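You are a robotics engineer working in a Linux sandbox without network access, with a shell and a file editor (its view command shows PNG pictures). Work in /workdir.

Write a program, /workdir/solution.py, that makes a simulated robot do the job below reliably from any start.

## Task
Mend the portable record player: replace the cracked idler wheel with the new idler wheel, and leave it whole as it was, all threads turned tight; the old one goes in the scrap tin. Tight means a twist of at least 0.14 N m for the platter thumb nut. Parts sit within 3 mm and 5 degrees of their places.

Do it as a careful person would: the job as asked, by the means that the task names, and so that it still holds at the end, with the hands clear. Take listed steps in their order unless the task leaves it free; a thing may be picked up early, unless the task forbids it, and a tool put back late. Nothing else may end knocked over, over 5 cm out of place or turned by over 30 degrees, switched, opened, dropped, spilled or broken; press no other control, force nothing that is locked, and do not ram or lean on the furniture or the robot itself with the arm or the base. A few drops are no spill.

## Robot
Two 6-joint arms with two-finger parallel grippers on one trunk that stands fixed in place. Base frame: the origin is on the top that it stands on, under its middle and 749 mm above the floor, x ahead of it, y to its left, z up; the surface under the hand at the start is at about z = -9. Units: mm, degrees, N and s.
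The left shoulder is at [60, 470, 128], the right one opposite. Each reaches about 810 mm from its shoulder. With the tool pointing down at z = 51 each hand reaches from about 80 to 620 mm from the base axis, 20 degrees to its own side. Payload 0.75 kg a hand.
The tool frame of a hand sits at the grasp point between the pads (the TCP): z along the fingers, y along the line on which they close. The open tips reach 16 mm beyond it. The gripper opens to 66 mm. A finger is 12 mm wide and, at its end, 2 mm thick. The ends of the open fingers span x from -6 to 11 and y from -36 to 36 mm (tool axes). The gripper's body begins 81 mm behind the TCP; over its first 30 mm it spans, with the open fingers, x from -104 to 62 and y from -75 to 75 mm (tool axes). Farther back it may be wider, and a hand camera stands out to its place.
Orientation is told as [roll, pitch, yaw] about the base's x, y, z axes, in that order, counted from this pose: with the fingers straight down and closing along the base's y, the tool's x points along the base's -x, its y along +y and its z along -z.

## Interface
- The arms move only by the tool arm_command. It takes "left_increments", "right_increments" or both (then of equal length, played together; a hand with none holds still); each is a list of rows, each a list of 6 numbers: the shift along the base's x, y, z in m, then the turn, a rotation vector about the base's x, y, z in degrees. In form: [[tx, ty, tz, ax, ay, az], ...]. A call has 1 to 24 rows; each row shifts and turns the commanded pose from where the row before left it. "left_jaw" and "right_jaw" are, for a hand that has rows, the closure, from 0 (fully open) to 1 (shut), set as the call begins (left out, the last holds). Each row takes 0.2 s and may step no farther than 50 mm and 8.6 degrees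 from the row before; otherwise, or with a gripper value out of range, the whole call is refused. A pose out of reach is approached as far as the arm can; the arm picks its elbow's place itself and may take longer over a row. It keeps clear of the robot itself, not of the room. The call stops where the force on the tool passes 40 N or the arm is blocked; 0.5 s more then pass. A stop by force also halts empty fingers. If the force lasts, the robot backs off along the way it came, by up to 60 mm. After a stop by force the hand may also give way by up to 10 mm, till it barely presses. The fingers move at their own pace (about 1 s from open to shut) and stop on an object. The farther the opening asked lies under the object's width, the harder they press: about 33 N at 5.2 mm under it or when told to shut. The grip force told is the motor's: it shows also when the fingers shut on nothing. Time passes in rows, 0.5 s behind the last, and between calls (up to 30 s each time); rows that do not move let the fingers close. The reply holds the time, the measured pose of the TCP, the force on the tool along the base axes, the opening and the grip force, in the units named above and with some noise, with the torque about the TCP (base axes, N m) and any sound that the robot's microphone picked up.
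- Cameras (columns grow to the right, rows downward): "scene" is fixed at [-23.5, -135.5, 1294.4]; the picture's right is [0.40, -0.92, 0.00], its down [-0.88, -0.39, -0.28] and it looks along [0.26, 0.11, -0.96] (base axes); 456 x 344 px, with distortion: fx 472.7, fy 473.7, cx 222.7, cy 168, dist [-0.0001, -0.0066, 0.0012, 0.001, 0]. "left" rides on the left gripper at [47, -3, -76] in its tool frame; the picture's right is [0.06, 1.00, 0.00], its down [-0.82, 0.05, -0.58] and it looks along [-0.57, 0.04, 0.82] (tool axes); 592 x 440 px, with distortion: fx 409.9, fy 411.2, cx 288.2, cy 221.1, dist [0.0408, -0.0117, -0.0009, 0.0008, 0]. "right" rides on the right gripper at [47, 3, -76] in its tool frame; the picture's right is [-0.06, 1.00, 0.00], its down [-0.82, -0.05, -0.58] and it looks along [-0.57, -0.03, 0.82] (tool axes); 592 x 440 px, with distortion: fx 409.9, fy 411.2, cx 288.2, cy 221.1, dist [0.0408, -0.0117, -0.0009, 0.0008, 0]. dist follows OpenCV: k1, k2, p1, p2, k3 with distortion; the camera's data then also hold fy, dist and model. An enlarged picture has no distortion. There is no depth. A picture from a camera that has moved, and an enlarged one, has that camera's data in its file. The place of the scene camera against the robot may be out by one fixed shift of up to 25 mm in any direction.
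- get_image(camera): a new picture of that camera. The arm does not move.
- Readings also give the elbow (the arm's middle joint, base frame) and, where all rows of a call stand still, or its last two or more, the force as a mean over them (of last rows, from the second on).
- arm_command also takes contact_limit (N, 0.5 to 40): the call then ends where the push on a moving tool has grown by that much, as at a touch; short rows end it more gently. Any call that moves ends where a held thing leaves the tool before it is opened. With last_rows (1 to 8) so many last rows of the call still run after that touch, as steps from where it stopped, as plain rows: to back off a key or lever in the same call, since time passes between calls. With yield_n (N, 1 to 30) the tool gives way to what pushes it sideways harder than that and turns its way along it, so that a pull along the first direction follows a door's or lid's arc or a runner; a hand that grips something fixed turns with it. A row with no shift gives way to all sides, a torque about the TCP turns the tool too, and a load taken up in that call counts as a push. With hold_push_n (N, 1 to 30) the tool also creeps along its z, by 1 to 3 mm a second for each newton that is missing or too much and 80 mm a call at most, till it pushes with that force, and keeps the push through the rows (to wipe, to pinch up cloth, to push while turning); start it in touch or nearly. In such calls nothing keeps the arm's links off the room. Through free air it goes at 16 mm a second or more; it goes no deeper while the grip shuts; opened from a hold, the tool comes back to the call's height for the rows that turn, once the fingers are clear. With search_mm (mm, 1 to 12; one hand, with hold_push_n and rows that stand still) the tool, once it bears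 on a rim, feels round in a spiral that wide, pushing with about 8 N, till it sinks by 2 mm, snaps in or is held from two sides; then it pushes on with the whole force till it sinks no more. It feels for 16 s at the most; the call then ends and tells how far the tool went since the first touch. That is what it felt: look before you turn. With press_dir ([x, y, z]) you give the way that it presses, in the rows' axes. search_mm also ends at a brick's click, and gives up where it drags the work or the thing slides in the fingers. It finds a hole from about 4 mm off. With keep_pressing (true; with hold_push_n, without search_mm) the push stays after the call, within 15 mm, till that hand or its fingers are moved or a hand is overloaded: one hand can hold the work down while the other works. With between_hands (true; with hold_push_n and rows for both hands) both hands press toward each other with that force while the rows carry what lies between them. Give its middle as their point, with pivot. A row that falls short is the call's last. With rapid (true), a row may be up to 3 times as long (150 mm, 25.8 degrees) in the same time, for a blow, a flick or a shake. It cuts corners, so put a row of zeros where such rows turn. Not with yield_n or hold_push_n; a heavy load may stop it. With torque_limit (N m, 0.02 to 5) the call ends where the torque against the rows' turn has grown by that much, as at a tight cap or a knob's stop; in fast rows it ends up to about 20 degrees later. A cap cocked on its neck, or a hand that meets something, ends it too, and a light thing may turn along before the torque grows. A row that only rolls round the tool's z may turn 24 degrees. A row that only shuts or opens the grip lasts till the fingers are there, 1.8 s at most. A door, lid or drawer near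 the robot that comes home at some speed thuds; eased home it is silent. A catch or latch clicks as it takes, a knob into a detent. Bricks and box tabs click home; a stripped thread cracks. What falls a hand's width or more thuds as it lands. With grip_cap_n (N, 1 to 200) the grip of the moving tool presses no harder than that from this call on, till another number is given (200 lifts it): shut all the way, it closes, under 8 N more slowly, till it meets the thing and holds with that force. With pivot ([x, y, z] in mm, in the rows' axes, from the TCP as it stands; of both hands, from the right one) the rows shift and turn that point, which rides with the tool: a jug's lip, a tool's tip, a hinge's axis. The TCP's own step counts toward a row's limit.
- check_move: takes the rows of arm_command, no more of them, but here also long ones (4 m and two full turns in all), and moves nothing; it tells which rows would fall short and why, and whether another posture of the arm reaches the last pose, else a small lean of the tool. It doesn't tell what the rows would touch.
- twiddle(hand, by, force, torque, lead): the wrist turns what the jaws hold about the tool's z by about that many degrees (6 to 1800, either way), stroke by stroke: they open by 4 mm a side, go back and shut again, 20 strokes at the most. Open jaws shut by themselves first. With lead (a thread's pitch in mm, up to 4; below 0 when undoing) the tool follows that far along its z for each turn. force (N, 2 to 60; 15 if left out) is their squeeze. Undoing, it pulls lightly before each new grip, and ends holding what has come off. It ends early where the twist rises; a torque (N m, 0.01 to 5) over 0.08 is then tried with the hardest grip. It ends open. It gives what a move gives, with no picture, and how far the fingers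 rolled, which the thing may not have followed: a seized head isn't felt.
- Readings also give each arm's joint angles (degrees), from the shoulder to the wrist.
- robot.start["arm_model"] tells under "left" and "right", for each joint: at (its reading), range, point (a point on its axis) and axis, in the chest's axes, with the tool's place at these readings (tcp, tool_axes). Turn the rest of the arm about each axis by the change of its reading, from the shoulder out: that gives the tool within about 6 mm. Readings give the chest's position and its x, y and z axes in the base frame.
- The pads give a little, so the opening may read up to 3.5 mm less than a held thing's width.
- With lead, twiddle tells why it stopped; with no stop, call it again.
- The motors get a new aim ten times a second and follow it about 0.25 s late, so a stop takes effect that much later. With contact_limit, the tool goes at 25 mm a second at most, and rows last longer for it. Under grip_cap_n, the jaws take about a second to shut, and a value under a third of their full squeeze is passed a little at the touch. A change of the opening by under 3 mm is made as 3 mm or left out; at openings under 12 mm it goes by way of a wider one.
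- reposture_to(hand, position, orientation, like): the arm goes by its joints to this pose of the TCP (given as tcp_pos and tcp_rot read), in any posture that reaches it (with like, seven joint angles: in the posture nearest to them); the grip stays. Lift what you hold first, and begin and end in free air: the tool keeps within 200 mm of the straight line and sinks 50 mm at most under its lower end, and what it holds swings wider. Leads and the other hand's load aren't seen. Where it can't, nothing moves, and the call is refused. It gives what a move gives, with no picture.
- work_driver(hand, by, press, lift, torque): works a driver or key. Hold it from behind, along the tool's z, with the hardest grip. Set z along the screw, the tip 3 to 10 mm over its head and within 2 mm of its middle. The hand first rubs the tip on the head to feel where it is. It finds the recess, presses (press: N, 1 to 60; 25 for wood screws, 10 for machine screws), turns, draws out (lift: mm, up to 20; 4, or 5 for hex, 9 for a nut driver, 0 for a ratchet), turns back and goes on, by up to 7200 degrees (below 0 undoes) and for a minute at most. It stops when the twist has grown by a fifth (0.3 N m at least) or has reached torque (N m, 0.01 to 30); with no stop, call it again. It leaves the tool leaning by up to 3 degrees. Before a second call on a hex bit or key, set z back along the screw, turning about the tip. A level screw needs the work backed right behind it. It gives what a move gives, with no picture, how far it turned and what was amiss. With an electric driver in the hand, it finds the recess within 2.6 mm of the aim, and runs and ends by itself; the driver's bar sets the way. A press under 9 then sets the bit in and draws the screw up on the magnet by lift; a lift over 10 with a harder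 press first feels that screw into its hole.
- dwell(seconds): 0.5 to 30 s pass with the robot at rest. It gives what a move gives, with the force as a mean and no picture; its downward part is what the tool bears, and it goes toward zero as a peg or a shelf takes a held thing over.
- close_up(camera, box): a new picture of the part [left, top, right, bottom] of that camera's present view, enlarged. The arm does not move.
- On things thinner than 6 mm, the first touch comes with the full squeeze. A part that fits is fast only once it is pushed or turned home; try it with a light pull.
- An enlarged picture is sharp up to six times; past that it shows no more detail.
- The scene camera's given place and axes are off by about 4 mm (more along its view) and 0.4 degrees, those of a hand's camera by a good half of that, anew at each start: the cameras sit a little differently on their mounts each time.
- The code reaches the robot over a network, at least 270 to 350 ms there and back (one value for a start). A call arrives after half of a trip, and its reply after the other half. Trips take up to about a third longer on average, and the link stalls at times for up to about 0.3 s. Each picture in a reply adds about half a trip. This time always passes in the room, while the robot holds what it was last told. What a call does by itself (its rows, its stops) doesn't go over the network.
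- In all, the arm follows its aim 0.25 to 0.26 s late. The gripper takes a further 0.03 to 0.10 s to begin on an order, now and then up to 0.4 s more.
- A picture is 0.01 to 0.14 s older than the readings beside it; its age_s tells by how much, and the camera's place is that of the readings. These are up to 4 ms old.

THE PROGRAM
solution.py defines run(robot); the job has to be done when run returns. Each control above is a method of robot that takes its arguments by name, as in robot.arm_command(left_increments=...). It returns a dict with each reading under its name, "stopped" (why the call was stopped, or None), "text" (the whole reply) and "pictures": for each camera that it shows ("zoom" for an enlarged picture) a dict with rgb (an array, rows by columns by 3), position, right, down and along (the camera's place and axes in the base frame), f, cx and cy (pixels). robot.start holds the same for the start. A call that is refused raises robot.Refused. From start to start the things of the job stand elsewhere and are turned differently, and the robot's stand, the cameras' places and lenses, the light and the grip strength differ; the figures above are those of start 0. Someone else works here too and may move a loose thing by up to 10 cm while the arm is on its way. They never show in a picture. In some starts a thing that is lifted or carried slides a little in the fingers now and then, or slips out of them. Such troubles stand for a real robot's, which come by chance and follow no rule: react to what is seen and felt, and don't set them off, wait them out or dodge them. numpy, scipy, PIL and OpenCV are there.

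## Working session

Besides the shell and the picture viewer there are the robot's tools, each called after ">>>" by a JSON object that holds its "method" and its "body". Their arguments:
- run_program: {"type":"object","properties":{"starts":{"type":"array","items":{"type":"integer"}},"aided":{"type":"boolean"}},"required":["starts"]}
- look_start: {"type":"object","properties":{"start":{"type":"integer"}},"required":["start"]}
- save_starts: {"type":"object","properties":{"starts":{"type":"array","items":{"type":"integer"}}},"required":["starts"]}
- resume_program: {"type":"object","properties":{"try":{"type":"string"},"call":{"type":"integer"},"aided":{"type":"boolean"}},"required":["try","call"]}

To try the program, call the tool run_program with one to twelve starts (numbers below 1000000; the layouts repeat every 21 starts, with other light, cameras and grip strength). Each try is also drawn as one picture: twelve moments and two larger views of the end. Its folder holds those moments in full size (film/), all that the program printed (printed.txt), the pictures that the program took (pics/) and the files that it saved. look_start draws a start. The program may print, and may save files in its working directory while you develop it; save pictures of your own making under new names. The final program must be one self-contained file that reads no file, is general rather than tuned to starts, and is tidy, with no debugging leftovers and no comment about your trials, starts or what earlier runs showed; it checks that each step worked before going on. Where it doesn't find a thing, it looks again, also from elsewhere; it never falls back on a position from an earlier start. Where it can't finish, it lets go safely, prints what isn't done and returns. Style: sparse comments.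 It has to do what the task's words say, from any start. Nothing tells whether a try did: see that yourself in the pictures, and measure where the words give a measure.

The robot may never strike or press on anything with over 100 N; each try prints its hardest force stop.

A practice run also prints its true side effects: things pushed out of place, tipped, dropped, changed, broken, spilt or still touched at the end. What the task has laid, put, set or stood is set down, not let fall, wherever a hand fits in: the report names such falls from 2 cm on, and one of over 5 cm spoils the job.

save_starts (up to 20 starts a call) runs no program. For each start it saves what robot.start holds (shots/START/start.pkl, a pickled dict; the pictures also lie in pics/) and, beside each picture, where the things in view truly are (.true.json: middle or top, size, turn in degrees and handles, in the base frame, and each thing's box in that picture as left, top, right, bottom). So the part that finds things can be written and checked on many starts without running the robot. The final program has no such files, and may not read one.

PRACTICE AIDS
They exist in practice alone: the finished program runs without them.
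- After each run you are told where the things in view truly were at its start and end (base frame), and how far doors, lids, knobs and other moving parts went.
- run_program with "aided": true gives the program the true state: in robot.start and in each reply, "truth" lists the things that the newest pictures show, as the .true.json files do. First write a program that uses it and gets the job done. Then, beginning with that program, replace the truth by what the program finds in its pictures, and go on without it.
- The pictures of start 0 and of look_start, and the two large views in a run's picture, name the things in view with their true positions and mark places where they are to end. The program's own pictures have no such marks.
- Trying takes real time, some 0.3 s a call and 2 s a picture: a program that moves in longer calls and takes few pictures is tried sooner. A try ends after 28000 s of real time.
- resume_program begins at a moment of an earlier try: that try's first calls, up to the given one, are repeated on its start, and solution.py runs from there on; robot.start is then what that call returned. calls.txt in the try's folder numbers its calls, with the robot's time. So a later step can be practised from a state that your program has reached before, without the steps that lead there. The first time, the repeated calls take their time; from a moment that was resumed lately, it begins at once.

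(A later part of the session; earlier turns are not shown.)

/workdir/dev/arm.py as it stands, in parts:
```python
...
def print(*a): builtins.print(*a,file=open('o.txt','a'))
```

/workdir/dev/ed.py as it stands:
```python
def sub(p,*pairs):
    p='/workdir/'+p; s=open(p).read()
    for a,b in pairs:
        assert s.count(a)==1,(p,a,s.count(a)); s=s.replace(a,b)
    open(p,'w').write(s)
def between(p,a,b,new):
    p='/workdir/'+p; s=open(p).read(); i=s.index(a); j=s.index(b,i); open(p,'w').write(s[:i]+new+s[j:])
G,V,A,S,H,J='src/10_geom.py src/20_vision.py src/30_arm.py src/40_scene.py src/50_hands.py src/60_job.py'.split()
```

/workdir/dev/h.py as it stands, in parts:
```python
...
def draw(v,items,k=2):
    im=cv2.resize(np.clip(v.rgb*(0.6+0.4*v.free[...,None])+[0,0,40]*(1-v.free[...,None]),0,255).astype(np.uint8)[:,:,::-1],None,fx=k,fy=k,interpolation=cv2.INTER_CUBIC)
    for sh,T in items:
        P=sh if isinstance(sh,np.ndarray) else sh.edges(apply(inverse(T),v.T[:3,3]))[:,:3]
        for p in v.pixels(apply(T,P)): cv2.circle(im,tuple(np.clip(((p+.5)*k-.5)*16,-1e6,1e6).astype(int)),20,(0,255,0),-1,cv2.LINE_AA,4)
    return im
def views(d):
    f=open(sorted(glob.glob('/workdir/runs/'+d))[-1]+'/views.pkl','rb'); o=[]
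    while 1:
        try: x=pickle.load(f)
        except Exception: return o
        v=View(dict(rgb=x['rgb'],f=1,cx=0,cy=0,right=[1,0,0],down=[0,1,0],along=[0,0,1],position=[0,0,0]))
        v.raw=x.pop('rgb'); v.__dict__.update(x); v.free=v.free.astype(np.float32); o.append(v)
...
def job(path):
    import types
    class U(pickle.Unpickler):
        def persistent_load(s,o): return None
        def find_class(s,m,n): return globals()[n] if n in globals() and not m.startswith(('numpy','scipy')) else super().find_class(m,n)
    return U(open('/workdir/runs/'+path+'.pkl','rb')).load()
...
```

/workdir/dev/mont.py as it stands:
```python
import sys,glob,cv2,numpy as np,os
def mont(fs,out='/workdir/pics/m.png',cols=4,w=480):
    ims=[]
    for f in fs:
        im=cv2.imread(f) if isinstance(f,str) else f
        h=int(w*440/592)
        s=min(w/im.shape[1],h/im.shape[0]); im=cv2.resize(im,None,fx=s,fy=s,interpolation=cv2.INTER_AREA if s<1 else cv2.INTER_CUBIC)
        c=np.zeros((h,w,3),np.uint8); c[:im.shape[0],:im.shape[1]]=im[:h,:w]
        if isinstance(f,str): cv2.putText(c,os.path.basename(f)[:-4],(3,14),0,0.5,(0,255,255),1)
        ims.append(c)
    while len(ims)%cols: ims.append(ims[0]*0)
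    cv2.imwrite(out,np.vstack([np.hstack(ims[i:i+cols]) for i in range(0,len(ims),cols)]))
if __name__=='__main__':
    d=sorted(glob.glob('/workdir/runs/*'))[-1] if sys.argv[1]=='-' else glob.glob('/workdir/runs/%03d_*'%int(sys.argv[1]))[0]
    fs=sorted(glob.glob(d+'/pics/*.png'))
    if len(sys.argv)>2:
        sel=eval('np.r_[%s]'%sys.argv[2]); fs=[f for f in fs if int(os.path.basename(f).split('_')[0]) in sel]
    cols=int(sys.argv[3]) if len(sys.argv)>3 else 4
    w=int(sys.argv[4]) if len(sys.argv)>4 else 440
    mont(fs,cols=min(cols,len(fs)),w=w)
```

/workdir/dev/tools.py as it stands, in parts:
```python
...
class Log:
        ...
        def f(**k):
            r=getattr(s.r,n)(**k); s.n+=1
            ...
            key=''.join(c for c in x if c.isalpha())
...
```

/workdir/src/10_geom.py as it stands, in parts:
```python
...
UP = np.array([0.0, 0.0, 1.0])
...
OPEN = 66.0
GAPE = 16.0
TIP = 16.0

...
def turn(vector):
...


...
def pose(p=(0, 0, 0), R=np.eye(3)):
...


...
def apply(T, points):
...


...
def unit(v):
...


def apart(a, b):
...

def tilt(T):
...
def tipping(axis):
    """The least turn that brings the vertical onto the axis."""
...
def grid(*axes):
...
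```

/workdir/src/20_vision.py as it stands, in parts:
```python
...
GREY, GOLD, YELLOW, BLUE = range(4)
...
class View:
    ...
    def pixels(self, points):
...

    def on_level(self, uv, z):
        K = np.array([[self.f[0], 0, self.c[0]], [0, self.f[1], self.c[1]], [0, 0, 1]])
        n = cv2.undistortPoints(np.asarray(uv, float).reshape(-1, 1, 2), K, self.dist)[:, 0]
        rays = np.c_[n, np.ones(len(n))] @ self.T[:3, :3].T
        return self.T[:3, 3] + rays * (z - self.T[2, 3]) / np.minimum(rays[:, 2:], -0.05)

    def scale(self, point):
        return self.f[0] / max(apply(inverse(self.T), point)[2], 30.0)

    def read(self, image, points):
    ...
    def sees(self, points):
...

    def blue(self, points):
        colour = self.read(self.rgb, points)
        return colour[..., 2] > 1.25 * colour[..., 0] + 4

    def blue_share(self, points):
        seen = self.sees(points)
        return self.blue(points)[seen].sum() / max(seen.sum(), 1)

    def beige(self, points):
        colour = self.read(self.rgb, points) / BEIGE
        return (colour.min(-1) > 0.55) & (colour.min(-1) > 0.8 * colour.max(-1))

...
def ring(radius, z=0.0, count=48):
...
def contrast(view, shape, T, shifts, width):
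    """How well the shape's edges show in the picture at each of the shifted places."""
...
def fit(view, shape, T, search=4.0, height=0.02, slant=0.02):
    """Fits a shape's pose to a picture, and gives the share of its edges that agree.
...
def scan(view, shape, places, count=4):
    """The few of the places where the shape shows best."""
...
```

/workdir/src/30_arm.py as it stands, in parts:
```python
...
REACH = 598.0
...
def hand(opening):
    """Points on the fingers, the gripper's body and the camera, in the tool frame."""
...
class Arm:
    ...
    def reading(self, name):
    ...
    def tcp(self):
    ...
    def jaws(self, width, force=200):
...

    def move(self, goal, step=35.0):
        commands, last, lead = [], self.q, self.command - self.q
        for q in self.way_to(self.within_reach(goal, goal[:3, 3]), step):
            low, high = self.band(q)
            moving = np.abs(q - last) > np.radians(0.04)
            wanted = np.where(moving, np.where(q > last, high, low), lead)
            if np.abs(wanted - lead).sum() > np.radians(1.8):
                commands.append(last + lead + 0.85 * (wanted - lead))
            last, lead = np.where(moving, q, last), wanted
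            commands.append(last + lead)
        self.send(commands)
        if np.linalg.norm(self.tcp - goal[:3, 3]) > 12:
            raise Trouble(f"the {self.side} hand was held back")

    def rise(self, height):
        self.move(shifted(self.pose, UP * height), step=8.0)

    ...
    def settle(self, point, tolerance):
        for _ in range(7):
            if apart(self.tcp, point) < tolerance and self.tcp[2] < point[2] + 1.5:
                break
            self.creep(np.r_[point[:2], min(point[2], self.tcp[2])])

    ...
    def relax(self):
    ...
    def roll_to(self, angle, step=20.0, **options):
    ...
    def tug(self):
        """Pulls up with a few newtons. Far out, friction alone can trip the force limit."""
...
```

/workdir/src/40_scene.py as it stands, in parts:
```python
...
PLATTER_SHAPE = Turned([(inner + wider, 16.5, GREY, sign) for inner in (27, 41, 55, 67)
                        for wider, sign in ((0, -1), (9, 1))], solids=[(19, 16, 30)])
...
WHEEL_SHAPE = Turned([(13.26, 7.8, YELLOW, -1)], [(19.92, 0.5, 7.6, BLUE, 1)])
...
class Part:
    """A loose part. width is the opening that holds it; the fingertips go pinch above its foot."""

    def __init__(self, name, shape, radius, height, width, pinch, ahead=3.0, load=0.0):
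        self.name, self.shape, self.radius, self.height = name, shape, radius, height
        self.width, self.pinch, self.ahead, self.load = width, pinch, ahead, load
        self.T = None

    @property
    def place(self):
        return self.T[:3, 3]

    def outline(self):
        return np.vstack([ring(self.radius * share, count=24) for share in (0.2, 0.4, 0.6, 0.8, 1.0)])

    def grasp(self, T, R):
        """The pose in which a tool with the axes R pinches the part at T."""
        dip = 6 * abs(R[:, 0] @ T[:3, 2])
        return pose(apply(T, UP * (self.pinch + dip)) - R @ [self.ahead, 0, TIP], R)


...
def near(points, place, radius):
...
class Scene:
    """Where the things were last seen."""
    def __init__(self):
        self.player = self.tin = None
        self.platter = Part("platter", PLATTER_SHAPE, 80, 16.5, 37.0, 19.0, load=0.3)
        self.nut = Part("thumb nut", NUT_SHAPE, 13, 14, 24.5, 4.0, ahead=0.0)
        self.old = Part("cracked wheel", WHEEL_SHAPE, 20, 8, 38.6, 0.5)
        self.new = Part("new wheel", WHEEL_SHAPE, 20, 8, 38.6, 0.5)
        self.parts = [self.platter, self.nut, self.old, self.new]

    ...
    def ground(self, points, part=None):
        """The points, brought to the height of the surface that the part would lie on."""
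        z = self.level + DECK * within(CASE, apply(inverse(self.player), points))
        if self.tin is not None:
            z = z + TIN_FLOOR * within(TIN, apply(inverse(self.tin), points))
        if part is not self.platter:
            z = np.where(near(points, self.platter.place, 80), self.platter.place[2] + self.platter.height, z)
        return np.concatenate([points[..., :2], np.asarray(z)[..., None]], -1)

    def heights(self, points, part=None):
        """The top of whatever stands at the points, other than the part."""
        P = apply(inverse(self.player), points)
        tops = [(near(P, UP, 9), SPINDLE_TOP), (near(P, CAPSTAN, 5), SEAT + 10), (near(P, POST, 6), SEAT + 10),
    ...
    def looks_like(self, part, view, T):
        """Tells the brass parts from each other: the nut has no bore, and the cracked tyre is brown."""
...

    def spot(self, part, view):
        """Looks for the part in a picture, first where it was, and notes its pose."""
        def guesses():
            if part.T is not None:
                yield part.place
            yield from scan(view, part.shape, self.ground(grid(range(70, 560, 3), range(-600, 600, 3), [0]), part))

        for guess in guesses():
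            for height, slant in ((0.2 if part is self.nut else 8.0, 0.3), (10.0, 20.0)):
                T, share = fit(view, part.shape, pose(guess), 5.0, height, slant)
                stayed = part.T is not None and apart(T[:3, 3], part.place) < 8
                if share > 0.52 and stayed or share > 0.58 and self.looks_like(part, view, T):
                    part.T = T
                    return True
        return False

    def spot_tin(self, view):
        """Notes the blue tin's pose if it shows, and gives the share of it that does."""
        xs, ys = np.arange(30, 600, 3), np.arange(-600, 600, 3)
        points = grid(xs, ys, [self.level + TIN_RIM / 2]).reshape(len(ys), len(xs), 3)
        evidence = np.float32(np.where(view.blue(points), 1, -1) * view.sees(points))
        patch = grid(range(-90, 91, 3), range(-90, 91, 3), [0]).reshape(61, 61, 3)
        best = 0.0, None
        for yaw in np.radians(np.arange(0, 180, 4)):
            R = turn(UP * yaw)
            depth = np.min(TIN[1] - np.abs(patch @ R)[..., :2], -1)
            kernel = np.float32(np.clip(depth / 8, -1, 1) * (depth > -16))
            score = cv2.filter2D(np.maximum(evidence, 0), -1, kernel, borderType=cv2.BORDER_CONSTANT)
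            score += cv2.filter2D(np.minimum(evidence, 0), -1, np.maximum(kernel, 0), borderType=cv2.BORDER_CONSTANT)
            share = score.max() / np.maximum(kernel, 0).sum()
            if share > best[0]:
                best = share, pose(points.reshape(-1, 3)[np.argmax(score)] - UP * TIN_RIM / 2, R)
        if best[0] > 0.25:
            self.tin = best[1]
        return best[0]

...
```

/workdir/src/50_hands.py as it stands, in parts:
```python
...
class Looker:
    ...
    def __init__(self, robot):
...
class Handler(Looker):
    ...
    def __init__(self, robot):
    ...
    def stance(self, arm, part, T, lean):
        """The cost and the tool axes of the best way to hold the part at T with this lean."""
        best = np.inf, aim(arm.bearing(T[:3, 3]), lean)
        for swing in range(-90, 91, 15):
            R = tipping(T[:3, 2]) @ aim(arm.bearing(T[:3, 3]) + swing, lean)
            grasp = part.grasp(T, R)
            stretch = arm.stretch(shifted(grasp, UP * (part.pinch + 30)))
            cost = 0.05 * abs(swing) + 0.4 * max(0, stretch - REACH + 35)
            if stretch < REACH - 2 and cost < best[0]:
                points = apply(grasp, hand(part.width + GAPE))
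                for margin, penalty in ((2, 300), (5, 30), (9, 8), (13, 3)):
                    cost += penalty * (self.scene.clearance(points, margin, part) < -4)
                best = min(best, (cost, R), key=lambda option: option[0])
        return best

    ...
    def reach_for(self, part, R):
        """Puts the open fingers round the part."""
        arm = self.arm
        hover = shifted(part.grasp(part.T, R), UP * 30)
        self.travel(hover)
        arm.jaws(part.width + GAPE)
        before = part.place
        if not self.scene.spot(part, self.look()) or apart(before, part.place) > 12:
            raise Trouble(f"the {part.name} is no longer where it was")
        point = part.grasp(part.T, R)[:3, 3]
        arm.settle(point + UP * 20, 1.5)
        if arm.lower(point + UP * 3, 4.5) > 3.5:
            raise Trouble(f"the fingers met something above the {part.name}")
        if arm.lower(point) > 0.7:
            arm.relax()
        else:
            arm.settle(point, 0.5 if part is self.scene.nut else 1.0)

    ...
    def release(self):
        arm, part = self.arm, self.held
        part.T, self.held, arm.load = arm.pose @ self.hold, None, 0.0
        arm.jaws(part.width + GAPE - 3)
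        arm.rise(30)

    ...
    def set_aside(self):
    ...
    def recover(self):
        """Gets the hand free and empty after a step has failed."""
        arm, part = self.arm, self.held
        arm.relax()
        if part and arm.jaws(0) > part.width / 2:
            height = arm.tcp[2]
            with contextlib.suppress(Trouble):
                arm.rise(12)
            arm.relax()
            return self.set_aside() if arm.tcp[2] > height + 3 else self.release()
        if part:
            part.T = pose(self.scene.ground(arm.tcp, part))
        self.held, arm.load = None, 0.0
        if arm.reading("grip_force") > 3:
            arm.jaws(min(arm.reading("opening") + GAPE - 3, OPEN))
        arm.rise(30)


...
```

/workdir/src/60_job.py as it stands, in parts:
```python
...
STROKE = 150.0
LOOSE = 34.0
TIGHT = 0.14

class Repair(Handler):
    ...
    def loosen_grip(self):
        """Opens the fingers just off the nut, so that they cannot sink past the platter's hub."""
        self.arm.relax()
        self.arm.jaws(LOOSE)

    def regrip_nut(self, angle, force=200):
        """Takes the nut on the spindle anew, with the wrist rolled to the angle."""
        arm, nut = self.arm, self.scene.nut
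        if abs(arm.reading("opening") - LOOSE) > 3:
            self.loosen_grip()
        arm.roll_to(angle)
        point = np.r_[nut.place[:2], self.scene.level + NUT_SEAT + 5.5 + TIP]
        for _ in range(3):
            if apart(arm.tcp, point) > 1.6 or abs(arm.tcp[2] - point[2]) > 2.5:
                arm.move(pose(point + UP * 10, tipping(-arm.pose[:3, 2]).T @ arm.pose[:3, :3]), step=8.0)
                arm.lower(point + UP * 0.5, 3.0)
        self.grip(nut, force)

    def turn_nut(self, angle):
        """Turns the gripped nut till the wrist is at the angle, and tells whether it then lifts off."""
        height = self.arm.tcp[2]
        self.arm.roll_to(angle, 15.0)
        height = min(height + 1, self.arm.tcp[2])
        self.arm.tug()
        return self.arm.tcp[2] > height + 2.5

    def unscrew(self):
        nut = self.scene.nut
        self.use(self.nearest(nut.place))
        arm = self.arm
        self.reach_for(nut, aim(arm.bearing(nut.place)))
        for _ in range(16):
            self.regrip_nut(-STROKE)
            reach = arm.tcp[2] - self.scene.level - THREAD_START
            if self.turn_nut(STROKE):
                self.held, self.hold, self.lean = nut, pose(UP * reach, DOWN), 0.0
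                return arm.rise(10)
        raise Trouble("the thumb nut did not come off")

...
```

```bash
cd /workdir && python3 - <<'E'
exec(open('/workdir/dev/ed.py').read())
sub(G,("GAPE = 16.0\n",""))
between(V,"    def on_level(self","    def scale(self",'''    def rays(self, uv):
        K = np.array([[self.f[0], 0, self.c[0]], [0, self.f[1], self.c[1]], [0, 0, 1]])
        n = cv2.undistortPoints(np.asarray(uv, float).reshape(-1, 1, 2), K, self.dist)[:, 0]
        return unit(np.c_[n, np.ones(len(n))]) @ self.T[:3, :3].T

''')
between(V,"    def blue(self","    def beige(self",'''    def blue(self, points):
        colour = self.read(self.rgb, points)
        return np.clip((colour[..., 2] / (colour[..., 0] + 4) - 1) / 0.15, -1, 1)

    def blue_share(self, points):
        seen = self.sees(points)
        return np.sum(self.blue(points)[seen] > 0) / max(seen.sum(), 1)

''')
s=open(V).read()+'''

def circle_poses(view, uv, radius, z):
    """Poses of a part whose circle of this radius, z above its foot, would show at the pixels."""
    rays = view.rays(uv)
    frame = tipping(unit(rays.mean(0)))
    local = rays @ frame
    middle, (a, b), angle = cv2.fitEllipse(np.float32(1000 * local[:, :2] / local[:, 2:]))
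    R = turn(UP * np.radians(angle))[:2, :2]
    onto_circle = np.diag([2 / max(a, 1), 2 / max(b, 1)]) @ R.T @ np.c_[1000 * np.eye(2), np.negative(middle)]
    (low, mid, high), axes = np.linalg.eigh(onto_circle.T @ onto_circle - np.outer(UP, UP))
    ahead, across = frame @ axes[:, 0] * np.sign(axes[2, 0]), frame @ axes[:, 2]
    g, h = np.sqrt([(high - mid) / (high - low), (mid - low) / (high - low)])
    for side in (-1, 1):
        centre = radius / np.sqrt(-low * high) * (side * low * g * across + high * h * ahead)
        axis = -side * g * across - h * ahead
        yield pose(centre - z * axis, tipping(axis))


def slanted_poses(view, shape, mask, radii, z):
    """Poses of the shape that fit the mask's round patches, the best first."""
    outlines = cv2.findContours(np.uint8(mask), cv2.RETR_LIST, cv2.CHAIN_APPROX_NONE)[0]
    free = cv2.erode(view.free, np.ones((5, 5)), borderValue=0)
    outlines = [uv[:, 0][free[uv[:, 0, 1], uv[:, 0, 0]] > 0] for uv in outlines]
    poses = [T for uv in sorted(outlines, key=len)[-40:] if len(uv) > 40
             for radius in radii for T in circle_poses(view, uv, radius, z)
             if tilt(T) < 80 and np.linalg.norm((T - view.T)[:3, 3]) < 500]
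    return sorted(poses, key=lambda T: -contrast(view, shape, T, np.zeros((1, 3)), 2.0)[0])
'''
open(V,'w').write(s)
sub(S,("np.float32(np.where(view.blue(points), 1, -1) * view.sees(points))","np.float32(view.blue(points) * view.sees(points))"),
('''    def __init__(self, name, shape, radius, height, width, pinch, ahead=3.0, load=0.0):
        self.name, self.shape, self.radius, self.height = name, shape, radius, height
        self.width, self.pinch, self.ahead, self.load = width, pinch, ahead, load
''','''    def __init__(self, name, shape, radius, height, width, gape, pinch, ahead=3.0, load=0.0):
        self.name, self.shape, self.radius, self.height = name, shape, radius, height
        self.width, self.gape, self.pinch, self.ahead, self.load = width, gape, pinch, ahead, load
'''),
('''"""A loose part. width is the opening that holds it; the fingertips go pinch above its foot."""''',
'''"""A loose part. The fingers close on it from gape to width, with their tips pinch above its foot."""'''),
("80, 16.5, 37.0, 19.0,","80, 16.5, 37.0, 53.0, 19.0,"),("13, 14, 24.5, 4.0,","13, 14, 24.5, 34.0, 4.0,"),
('''wheel", WHEEL_SHAPE, 20, 8, 38.6, 0.5)
        self.new = Part("new wheel", WHEEL_SHAPE, 20, 8, 38.6, 0.5)''','''wheel", WHEEL_SHAPE, 20, 8, 38.6, 53.0, 0.5)
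        self.new = Part("new wheel", WHEEL_SHAPE, 20, 8, 38.6, 53.0, 0.5)'''),
('''        if part is not self.platter:
            z = np.where(near(points, self.platter.place, 80), self.platter.place[2] + self.platter.height, z)
''','''        if part is not self.platter:
            face = apply(self.platter.T, UP * self.platter.height)
            aside, axis = points[..., :2] - face[:2], self.platter.T[:3, 2]
            above = -aside @ axis[:2] / axis[2]
            covered = np.sum(aside ** 2, -1) + above ** 2 < self.platter.radius ** 2
            z = np.where(covered, np.maximum(z, face[2] + above), z)
'''))
between(S,"    def spot(self","    def spot_tin(self",'''    def guesses(self, part, view):
        """Where the part may be: where it was, lying flat anywhere, or leaning on something."""
        if part.T is not None:
            yield part.T if tilt(part.T) > 6 else pose(part.place)
        places = self.ground(grid(range(70, 560, 3), range(-600, 600, 3), [0]), part)
        yield from map(pose, scan(view, part.shape, places))
        if part is self.platter:
            grey = view.layers[..., GREY]
            grooves = cv2.blur(grey, (3, 3)) < 0.95 * cv2.blur(grey, (31, 31))
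            yield from slanted_poses(view, part.shape, grooves, (36, 41, 50, 55, 64), part.height)[:3]
        else:
            brass = view.layers[..., GOLD] > 0.5 * view.layers[..., GREY] + 5
            yield from slanted_poses(view, part.shape, brass, [13.3], part.height)[:3]

    def spot(self, part, view):
        """Looks for the part in a picture and notes its pose."""
        for guess in self.guesses(part, view):
            flat = (0.2 if part is self.nut else 8.0, 0.3)
            for height, slant in (flat, (10.0, 20.0))[tilt(guess) > 1:]:
                T, share = fit(view, part.shape, guess, 5.0, height, slant)
                stayed = part.T is not None and apart(T[:3, 3], part.place) < 8
                if share > 0.52 and stayed or share > 0.58 and self.looks_like(part, view, T):
                    part.T = T
                    return True
        return False

''')
sub(A,('''            if apart(self.tcp, point) < tolerance and self.tcp[2] < point[2] + 1.5:
                break
''','''            over = self.tcp[2] - point[2]
            if apart(self.tcp, point) < tolerance and over < 1.5 or over < -1.5:
                break
'''),
("    def move(self, goal, step=35.0):","    def move(self, goal, step=35.0, tolerance=15.0):"),
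("goal[:3, 3]) > 12:","goal[:3, 3]) > tolerance:"),
("UP * height), step=8.0)","UP * height), step=8.0, tolerance=8 + height / 10)"))
sub(H,("hand(part.width + GAPE)","hand(part.gape)"),("        arm.jaws(part.width + GAPE)\n","        arm.jaws(part.gape)\n"),
("arm.jaws(part.width + GAPE - 3)","arm.jaws(part.gape)"),('arm.reading("opening") + GAPE - 3','arm.reading("opening") + 12'),
("            cost = 0.05 * abs(swing) + 0.4 * max(0, stretch - REACH + 35)\n","            cost = 0.05 * abs(swing) + 0.4 * max(0, stretch - REACH + 35) + 200 * abs(R[2, 1])\n"),
('''            height = arm.tcp[2]
            with contextlib.suppress(Trouble):
                arm.rise(12)
            arm.relax()
            return self.set_aside() if arm.tcp[2] > height + 3 else self.release()
''','''            height = arm.tcp[2]
            for _ in range(2):
                with contextlib.suppress(Trouble):
                    arm.rise(12)
                if arm.tcp[2] > height + 5:
                    return self.set_aside()
            arm.relax()
            return self.release()
'''))
sub(J,("LOOSE = 34.0\n",""),("self.arm.jaws(LOOSE)","self.arm.jaws(self.scene.nut.gape)"),('''arm.reading("opening") - LOOSE)''','''arm.reading("opening") - nut.gape)'''),
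('''        arm.relax()
        arm.jaws(nut.width + GAPE)
''','''        self.loosen_grip()
'''),
('''        height = self.arm.tcp[2]
        self.arm.roll_to(angle, 15.0)
        height = min(height + 1, self.arm.tcp[2])
        self.arm.tug()
        return self.arm.tcp[2] > height + 2.5
''','''        arm, height = self.arm, self.arm.tcp[2]
        arm.roll_to(angle, 15.0)
        for gain in (2.5, 4.5, 7.0):
            if arm.tcp[2] < height + 7:
                arm.tug()
            if arm.tcp[2] < height + gain:
                return False
        return True
'''),("return arm.rise(10)","return arm.rise(12)"),("            arm.rise(10)","            arm.rise(12)"))
E
cat > dev/f4.py <<'E'
exec(open('/workdir/dev/h.py').read())
import time
w=job('023_start124/k8'); sc=Scene(); sc.player=w.scene.player; sc.tin=w.scene.tin; ims=[]
for v in views('023_start124'):
    if v.n<284 or v.n>340: continue
    sc.platter.T=pose([360,32,65]); t=time.time()
    ok=sc.spot(sc.platter,v); P=np.array([356,109,62.])
    print(v.n,v.side,ok,sc.platter.place,sc.platter.T[:3,2],'%.1f'%tilt(sc.platter.T),'vis',v.sees(P+ring(40)).mean().round(2),'%.1fs'%(time.time()-t))
    if v.sees(P+ring(40)).any(): ims.append(draw(v,[(PLATTER_SHAPE,sc.platter.T)] if ok else [],1))
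mont(ims[:12],cols=4,w=380)
E
python3 dev/f4.py
```

```text
285 left False [360.  32.  65.] [0. 0. 1.] 0.0 vis 0.0 0.3s
293 right False [360.  32.  65.] [0. 0. 1.] 0.0 vis 0.48 0.4s
298 left False [360.  32.  65.] [0. 0. 1.] 0.0 vis 0.56 0.6s
300 left False [360.  32.  65.] [0. 0. 1.] 0.0 vis 1.0 0.5s
302 left False [360.  32.  65.] [0. 0. 1.] 0.0 vis 0.77 0.5s
304 left False [360.  32.  65.] [0. 0. 1.] 0.0 vis 1.0 0.5s
308 right False [360.  32.  65.] [0. 0. 1.] 0.0 vis 1.0 0.5s
312 left False [360.  32.  65.] [0. 0. 1.] 0.0 vis 0.1 0.6s
316 right False [360.  32.  65.] [0. 0. 1.] 0.0 vis 1.0 0.6s
320 left False [360.  32.  65.] [0. 0. 1.] 0.0 vis 0.62 0.4s
322 left False [360.  32.  65.] [0. 0. 1.] 0.0 vis 0.56 0.4s
326 right False [360.  32.  65.] [0. 0. 1.] 0.0 vis 0.0 0.4s
328 right False [360.  32.  65.] [0. 0. 1.] 0.0 vis 0.0 0.4s
332 left False [360.  32.  65.] [0. 0. 1.] 0.0 vis 0.0 0.4s
334 left False [360.  32.  65.] [0. 0. 1.] 0.0 vis 0.0 0.2s
338 right False [360.  32.  65.] [0. 0. 1.] 0.0 vis 0.0 0.2s
340 right False [360.  32.  65.] [0. 0. 1.] 0.0 vis 0.0 0.2s
```

View /workdir/pics/m.png

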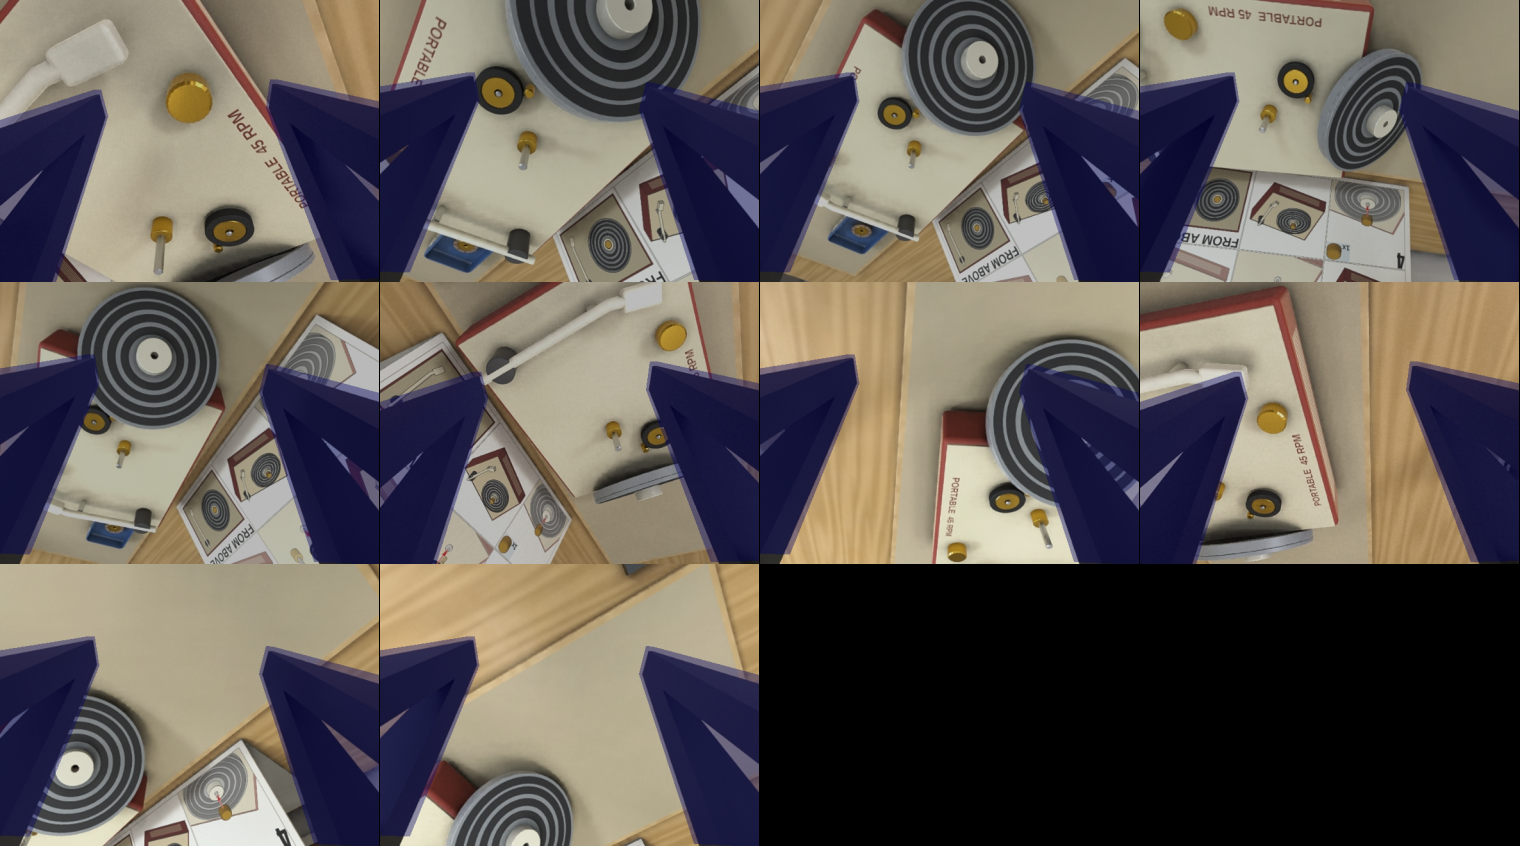

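```bash
cd /workdir && wc -l src/* && cat src/10_geom.py src/20_vision.py
```

```text
   84 src/10_geom.py
  231 src/20_vision.py
  281 src/30_arm.py
  209 src/40_scene.py
  351 src/50_hands.py
  232 src/60_job.py
   12 src/90_run.py
 1400 total
"""Replaces the idler wheel of the portable record player.

Lengths are in mm. Poses are 4x4 matrices in the base frame, corrected by a calibration
that both hand cameras make on the platter's rings. A part's origin is the middle of its foot.
"""
import contextlib
import copy
import itertools

import cv2
import numpy as np
from scipy.ndimage import gaussian_filter1d
from scipy.optimize import least_squares
from scipy.spatial.transform import Rotation

UP = np.array([0.0, 0.0, 1.0])
DOWN = np.diag([-1.0, 1.0, -1.0])
OPEN = 66.0
TIP = 16.0


class Trouble(Exception):
    """A step did not work out."""


class Stopped(Trouble):
    """The robot cut a move short."""


# ---------------------------------------------------------------- geometry

def turn(vector):
    return cv2.Rodrigues(np.asarray(vector, float))[0]


def turn_of(R):
    return Rotation.from_matrix(R).as_rotvec()


def pose(p=(0, 0, 0), R=np.eye(3)):
    T = np.eye(4)
    T[:3, :3], T[:3, 3] = R, p
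    return T


def inverse(T):
    return pose(-T[:3, :3].T @ T[:3, 3], T[:3, :3].T)


def apply(T, points):
    return np.asarray(points) @ T[:3, :3].T + T[:3, 3]


def shifted(T, shift):
    return pose(T[:3, 3] + shift, T[:3, :3])


def unit(v):
    v = np.asarray(v, float)
    return v / np.maximum(np.linalg.norm(v, axis=-1, keepdims=True), 1e-9)


def apart(a, b):
    return float(np.hypot(a[0] - b[0], a[1] - b[1]))


def tilt(T):
    return float(np.degrees(np.arccos(np.clip(T[2, 2], -1, 1))))


def tipping(axis):
    """The least turn that brings the vertical onto the axis."""
    return turn(unit(np.cross(UP, axis)) * np.arccos(np.clip(axis[2], -1, 1)))


def aim(yaw, lean=0.0):
    """Tool axes with the fingers down, leaning toward the heading yaw."""
    return Rotation.from_euler("yz", [-lean, yaw], degrees=True).as_matrix() @ DOWN


def grid(*axes):
    return np.stack(np.meshgrid(*axes), -1).reshape(-1, len(axes)).astype(float)


# ---------------------------------------------------------------- pictures

GREY, GOLD, YELLOW, BLUE = range(4)
BEIGE = np.float32([188, 175, 141])
LAYERS = np.float32([[0.33, 0.33, 0.33], [0.5, 0.5, -1.3], [0.5, 0.5, -0.6], [-0.3, 0, 1.2]])


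class View:
    """A picture, brought to a standard brightness, with its lens and the camera's pose."""

    def __init__(self, picture):
        rgb = np.float32(picture["rgb"])
        self.rgb = rgb * np.float32(BEIGE[1] / max(np.percentile(rgb[::4, ::4, 1], 85), 10))
        self.layers = self.rgb @ LAYERS.T
        self.free = np.ones(self.rgb.shape[:2], np.float32)
        self.f = np.array([picture["f"], picture.get("fy", picture["f"])])
        self.c = np.array([picture["cx"], picture["cy"]])
        self.dist = np.array(picture.get("dist", np.zeros(5)), float)
        axes = np.array([picture["right"], picture["down"], picture["along"]]).T
        self.T = pose(picture["position"], Rotation.from_matrix(axes).as_matrix())

    def pixels(self, points):
        P = apply(inverse(self.T), points)
        depth = np.maximum(P[..., 2], 1.0)
        x, y = P[..., 0] / depth, P[..., 1] / depth
        k1, k2, p1, p2, k3 = self.dist
        r = np.minimum(x * x + y * y, 1.5)
        g = 1 + r * (k1 + r * (k2 + r * k3)) + np.clip(2 * (p1 * y + p2 * x), -0.1, 0.1)
        return np.stack([x * g + p2 * r, y * g + p1 * r], -1) * self.f + self.c

    def rays(self, uv):
        K = np.array([[self.f[0], 0, self.c[0]], [0, self.f[1], self.c[1]], [0, 0, 1]])
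        n = cv2.undistortPoints(np.asarray(uv, float).reshape(-1, 1, 2), K, self.dist)[:, 0]
        return unit(np.c_[n, np.ones(len(n))]) @ self.T[:3, :3].T

    def scale(self, point):
        return self.f[0] / max(apply(inverse(self.T), point)[2], 30.0)

    def read(self, image, points):
        return sample(image, self.pixels(points))

    def sees(self, points):
        return self.read(self.free, points) > 0.99

    def blue(self, points):
        colour = self.read(self.rgb, points)
        return np.clip((colour[..., 2] / (colour[..., 0] + 4) - 1) / 0.15, -1, 1)

    def blue_share(self, points):
        seen = self.sees(points)
        return np.sum(self.blue(points)[seen] > 0) / max(seen.sum(), 1)

    def beige(self, points):
        colour = self.read(self.rgb, points) / BEIGE
        return (colour.min(-1) > 0.55) & (colour.min(-1) > 0.8 * colour.max(-1))

    def hide(self, corners):
        hull = cv2.convexHull(np.clip(self.pixels(corners), -2e4, 2e4).astype(np.int32))
        cv2.fillConvexPoly(self.free, hull, 0)


def sample(image, uv):
    flat = uv.reshape(-1, 2).astype(np.float32)
    rows = np.resize(flat, (len(flat) // 1024 + 1, 1024, 2))
    values = cv2.remap(image, rows, None, cv2.INTER_LINEAR).reshape(-1, *image.shape[2:])
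    return values[:len(flat)].reshape(uv.shape[:-1] + image.shape[2:])


def ring(radius, z=0.0, count=48):
    a = np.arange(count) * 2 * np.pi / count
    return np.c_[radius * np.cos(a), radius * np.sin(a), np.full(count, z)]


def edge_rows(points, outward, along, layer, sign):
    """Edge samples; sign tells whether the layer grows (+1) or falls (-1) outward."""
    return np.hstack([np.broadcast_to(c, (len(points), np.shape(c)[-1]))
                      for c in (points, outward, along, [layer, sign])])


class Turned:
    """The visible edges of a turned part."""

    def __init__(self, circles, walls=(), solids=()):
        self.circles, self.walls, self.solids = circles, walls, solids

    def edges(self, eye):
        rows = []
        for radius, z, layer, sign in self.circles:
            out = ring(1.0, count=48 if radius > 8 else 20)
            rows.append(edge_rows(out * radius + UP * z, out, np.cross(UP, out), layer, sign))
        for radius, low, high, layer, sign in self.walls:
            out = ring(1.0, count=48 if radius > 8 else 20)
            levels = np.where(out @ eye > radius, low, high)
            rows.append(edge_rows(out * radius + np.outer(levels, UP), out, np.cross(UP, out), layer, sign))
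            off_axis = np.hypot(eye[0], eye[1])
            for side in (-1, 1) if off_axis > 1.5 * radius else ():
                a = np.arctan2(eye[1], eye[0]) + side * np.arccos(radius / off_axis)
                out = np.array([np.cos(a), np.sin(a), 0])
                line = out * radius + np.outer(np.arange(low + 1, high, 2.0), UP)
                rows.append(edge_rows(line, out, UP, layer, sign))
        rows = np.vstack(rows)
        for radius, low, high in self.solids:
            P, ray = rows[:, :3], eye - rows[:, :3]
            enter, leave = np.sort((np.array([[low + 0.1], [high - 0.1]]) - P[:, 2]) / ray[:, 2], 0)
            nearest = -np.sum(P[:, :2] * ray[:, :2], 1) / (np.sum(ray[:, :2] ** 2, 1) + 1e-9)
            t = np.clip(nearest, np.maximum(enter, 0), leave)
            inside = np.hypot(*(P + t[:, None] * ray)[:, :2].T) < radius - 0.03
            rows = rows[~(inside & (leave > 0))]
        return rows


def contrast(view, shape, T, shifts, width):
    """How well the shape's edges show in the picture at each of the shifted places."""
    if len(shifts) > 4000:
        return np.concatenate([contrast(view, shape, T, half, width) for half in np.array_split(shifts, 2)])
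    E = shape.edges(apply(inverse(T), view.T[:3, 3]))
    E = E[np.linspace(0, len(E) - 1, min(len(E), 70)).astype(int)]
    outer, inner = (view.pixels(apply(T, E[:, :3] + side * width * E[:, 3:6]) + shifts[:, None])
                    for side in (1, -1))
    step = sample(view.layers, outer) - sample(view.layers, inner)
    step = step[:, np.arange(len(E)), E[:, 9].astype(int)] * E[:, 10]
    return (np.tanh(step / 25) * sample(view.free, outer) * sample(view.free, inner)).mean(1)


def edge_offsets(view, uv, normal, E, span):
    t = np.arange(-span - 3, span + 3.01, 0.5)
    line = uv[:, None] + normal[:, None] * t[:, None]
    i = np.arange(len(E))
    profile = sample(view.layers, line)[i, :, E[:, 9].astype(int)] * E[:, 10:11]
    slope = gaussian_filter1d(profile, 1.6, axis=1, order=1) * 2
    k = np.argmax(slope[:, 5:-5], 1) + 5
    a, b, c = slope[i, k - 1], slope[i, k], slope[i, k + 1]
    seen = sample(view.free, line[:, [2, len(t) // 2, -3]]).min(1) > 0.99
    found = seen & (b >= a) & (b >= c) & (b > 2.0)
    return t[k] + found * 0.25 * (a - c) / np.minimum(a - 2 * b + c, -1e-6), found, seen


def fit(view, shape, T, search=4.0, height=0.02, slant=0.02):
    """Fits a shape's pose to a picture, and gives the share of its edges that agree.

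    search, height and slant tell how far it may be off sideways, in height and in degrees.
    """
    start = T
    pitch = max(0.8, 1.2 / view.scale(T[:3, 3]))
    if search:
        span = np.arange(-search, search + 0.01, pitch)
        sight = unit(view.T[:3, 3] - T[:3, 3])
        depths = np.linspace(-height, height, 2 * int(min(height / 2.5, 5)) + 1) * (height >= 2.5)
        shifts = grid(span, span, depths) @ np.array([[1, 0, 0], [0, 1, 0], sight])
        T = shifted(T, shifts[np.argmax(contrast(view, shape, T, shifts, 1.2 * pitch))])
    scale = view.scale(T[:3, 3])
    share = 0.0
    for span in (2.0, 1.5, 1.0, 0.6, 0.4):
        span = max(span * scale, 1.5 + span)
        E = shape.edges(apply(inverse(T), view.T[:3, 3]))
        uv, out, ahead = (view.pixels(apply(T, E[:, :3] + 0.1 * d)) for d in (0, E[:, 3:6], E[:, 6:9]))
        normal = unit(ahead - uv)[:, ::-1] * [1, -1]
        normal *= np.sign(np.sum((out - uv) * normal, 1))[:, None]
        offset, found, seen = edge_offsets(view, uv, normal, E, span)
        if found.sum() < 10:
            return T, 0.0

        def moved(x):
            return pose(T[:3, 3] + x[:3], T[:3, :3] @ turn([x[3] / 50, x[4] / 50, 0]))

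        def misfit(x):
            U = moved(x)
            gap = np.sum((view.pixels(apply(U, E[:, :3])) - uv) * normal, 1) - offset
            return gap + x[5] * E[:, 10]

        x = np.zeros(6)
        for _ in range(3):
            weight = found / np.sqrt(1 + (misfit(x) / (0.25 * span)) ** 2)

            def residual(y):
                U = moved(y)
                return np.r_[misfit(y) * weight / 1.5, (U[2, 3] - start[2, 3]) / height,
                             np.degrees(U[:3, 2] - start[:3, 2]) / slant, y[5] / 0.3, y[:2] / 20]

            r = residual(x)
            J = np.array([(residual(x + 0.01 * e) - r) / 0.01 for e in np.eye(6)]).T
            x -= np.linalg.lstsq(J, r, rcond=None)[0]
        agree = found & (np.abs(misfit(x)) < max(0.7, 0.2 * scale))
        share = agree.sum() / max(seen.sum(), 0.45 * len(E))
        T = moved(x)
    return T, share


def scan(view, shape, places, count=4):
    """The few of the places where the shape shows best."""
    places = places[view.sees(places)]
    score = np.zeros(len(places))
    tiles = (places // 70) @ [1, 100, 10000]
    for tile in np.unique(tiles):
        chosen = tiles == tile
        middle = places[chosen].mean(0)
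        score[chosen] = contrast(view, shape, pose(middle), places[chosen] - middle, 2.5)
    best = []
    while len(best) < count and np.any(score > 0.15):
        best.append(places[np.argmax(score)])
        score[np.linalg.norm(places - best[-1], axis=1) < 15] = 0
    return best



def circle_poses(view, uv, radius, z):
    """Poses of a part whose circle of this radius, z above its foot, would show at the pixels."""
    rays = view.rays(uv)
    frame = tipping(unit(rays.mean(0)))
    local = rays @ frame
    middle, (a, b), angle = cv2.fitEllipse(np.float32(1000 * local[:, :2] / local[:, 2:]))
    R = turn(UP * np.radians(angle))[:2, :2]
    onto_circle = np.diag([2 / max(a, 1), 2 / max(b, 1)]) @ R.T @ np.c_[1000 * np.eye(2), np.negative(middle)]
    (low, mid, high), axes = np.linalg.eigh(onto_circle.T @ onto_circle - np.outer(UP, UP))
    ahead, across = frame @ axes[:, 0] * np.sign(axes[2, 0]), frame @ axes[:, 2]
    g, h = np.sqrt([(high - mid) / (high - low), (mid - low) / (high - low)])
    for side in (-1, 1):
        centre = radius / np.sqrt(-low * high) * (side * low * g * across + high * h * ahead)
        axis = -side * g * across - h * ahead
        yield pose(centre - z * axis, tipping(axis))


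def slanted_poses(view, shape, mask, radii, z):
    """Poses of the shape that fit the mask's round patches, the best first."""
    outlines = cv2.findContours(np.uint8(mask), cv2.RETR_LIST, cv2.CHAIN_APPROX_NONE)[0]
    free = cv2.erode(view.free, np.ones((5, 5)), borderValue=0)
    outlines = [uv[:, 0][free[uv[:, 0, 1], uv[:, 0, 0]] > 0] for uv in outlines]
    poses = [T for uv in sorted(outlines, key=len)[-40:] if len(uv) > 40
             for radius in radii for T in circle_poses(view, uv, radius, z)
             if tilt(T) < 80 and np.linalg.norm((T - view.T)[:3, 3]) < 500]
    return sorted(poses, key=lambda T: -contrast(view, shape, T, np.zeros((1, 3)), 2.0)[0])
```

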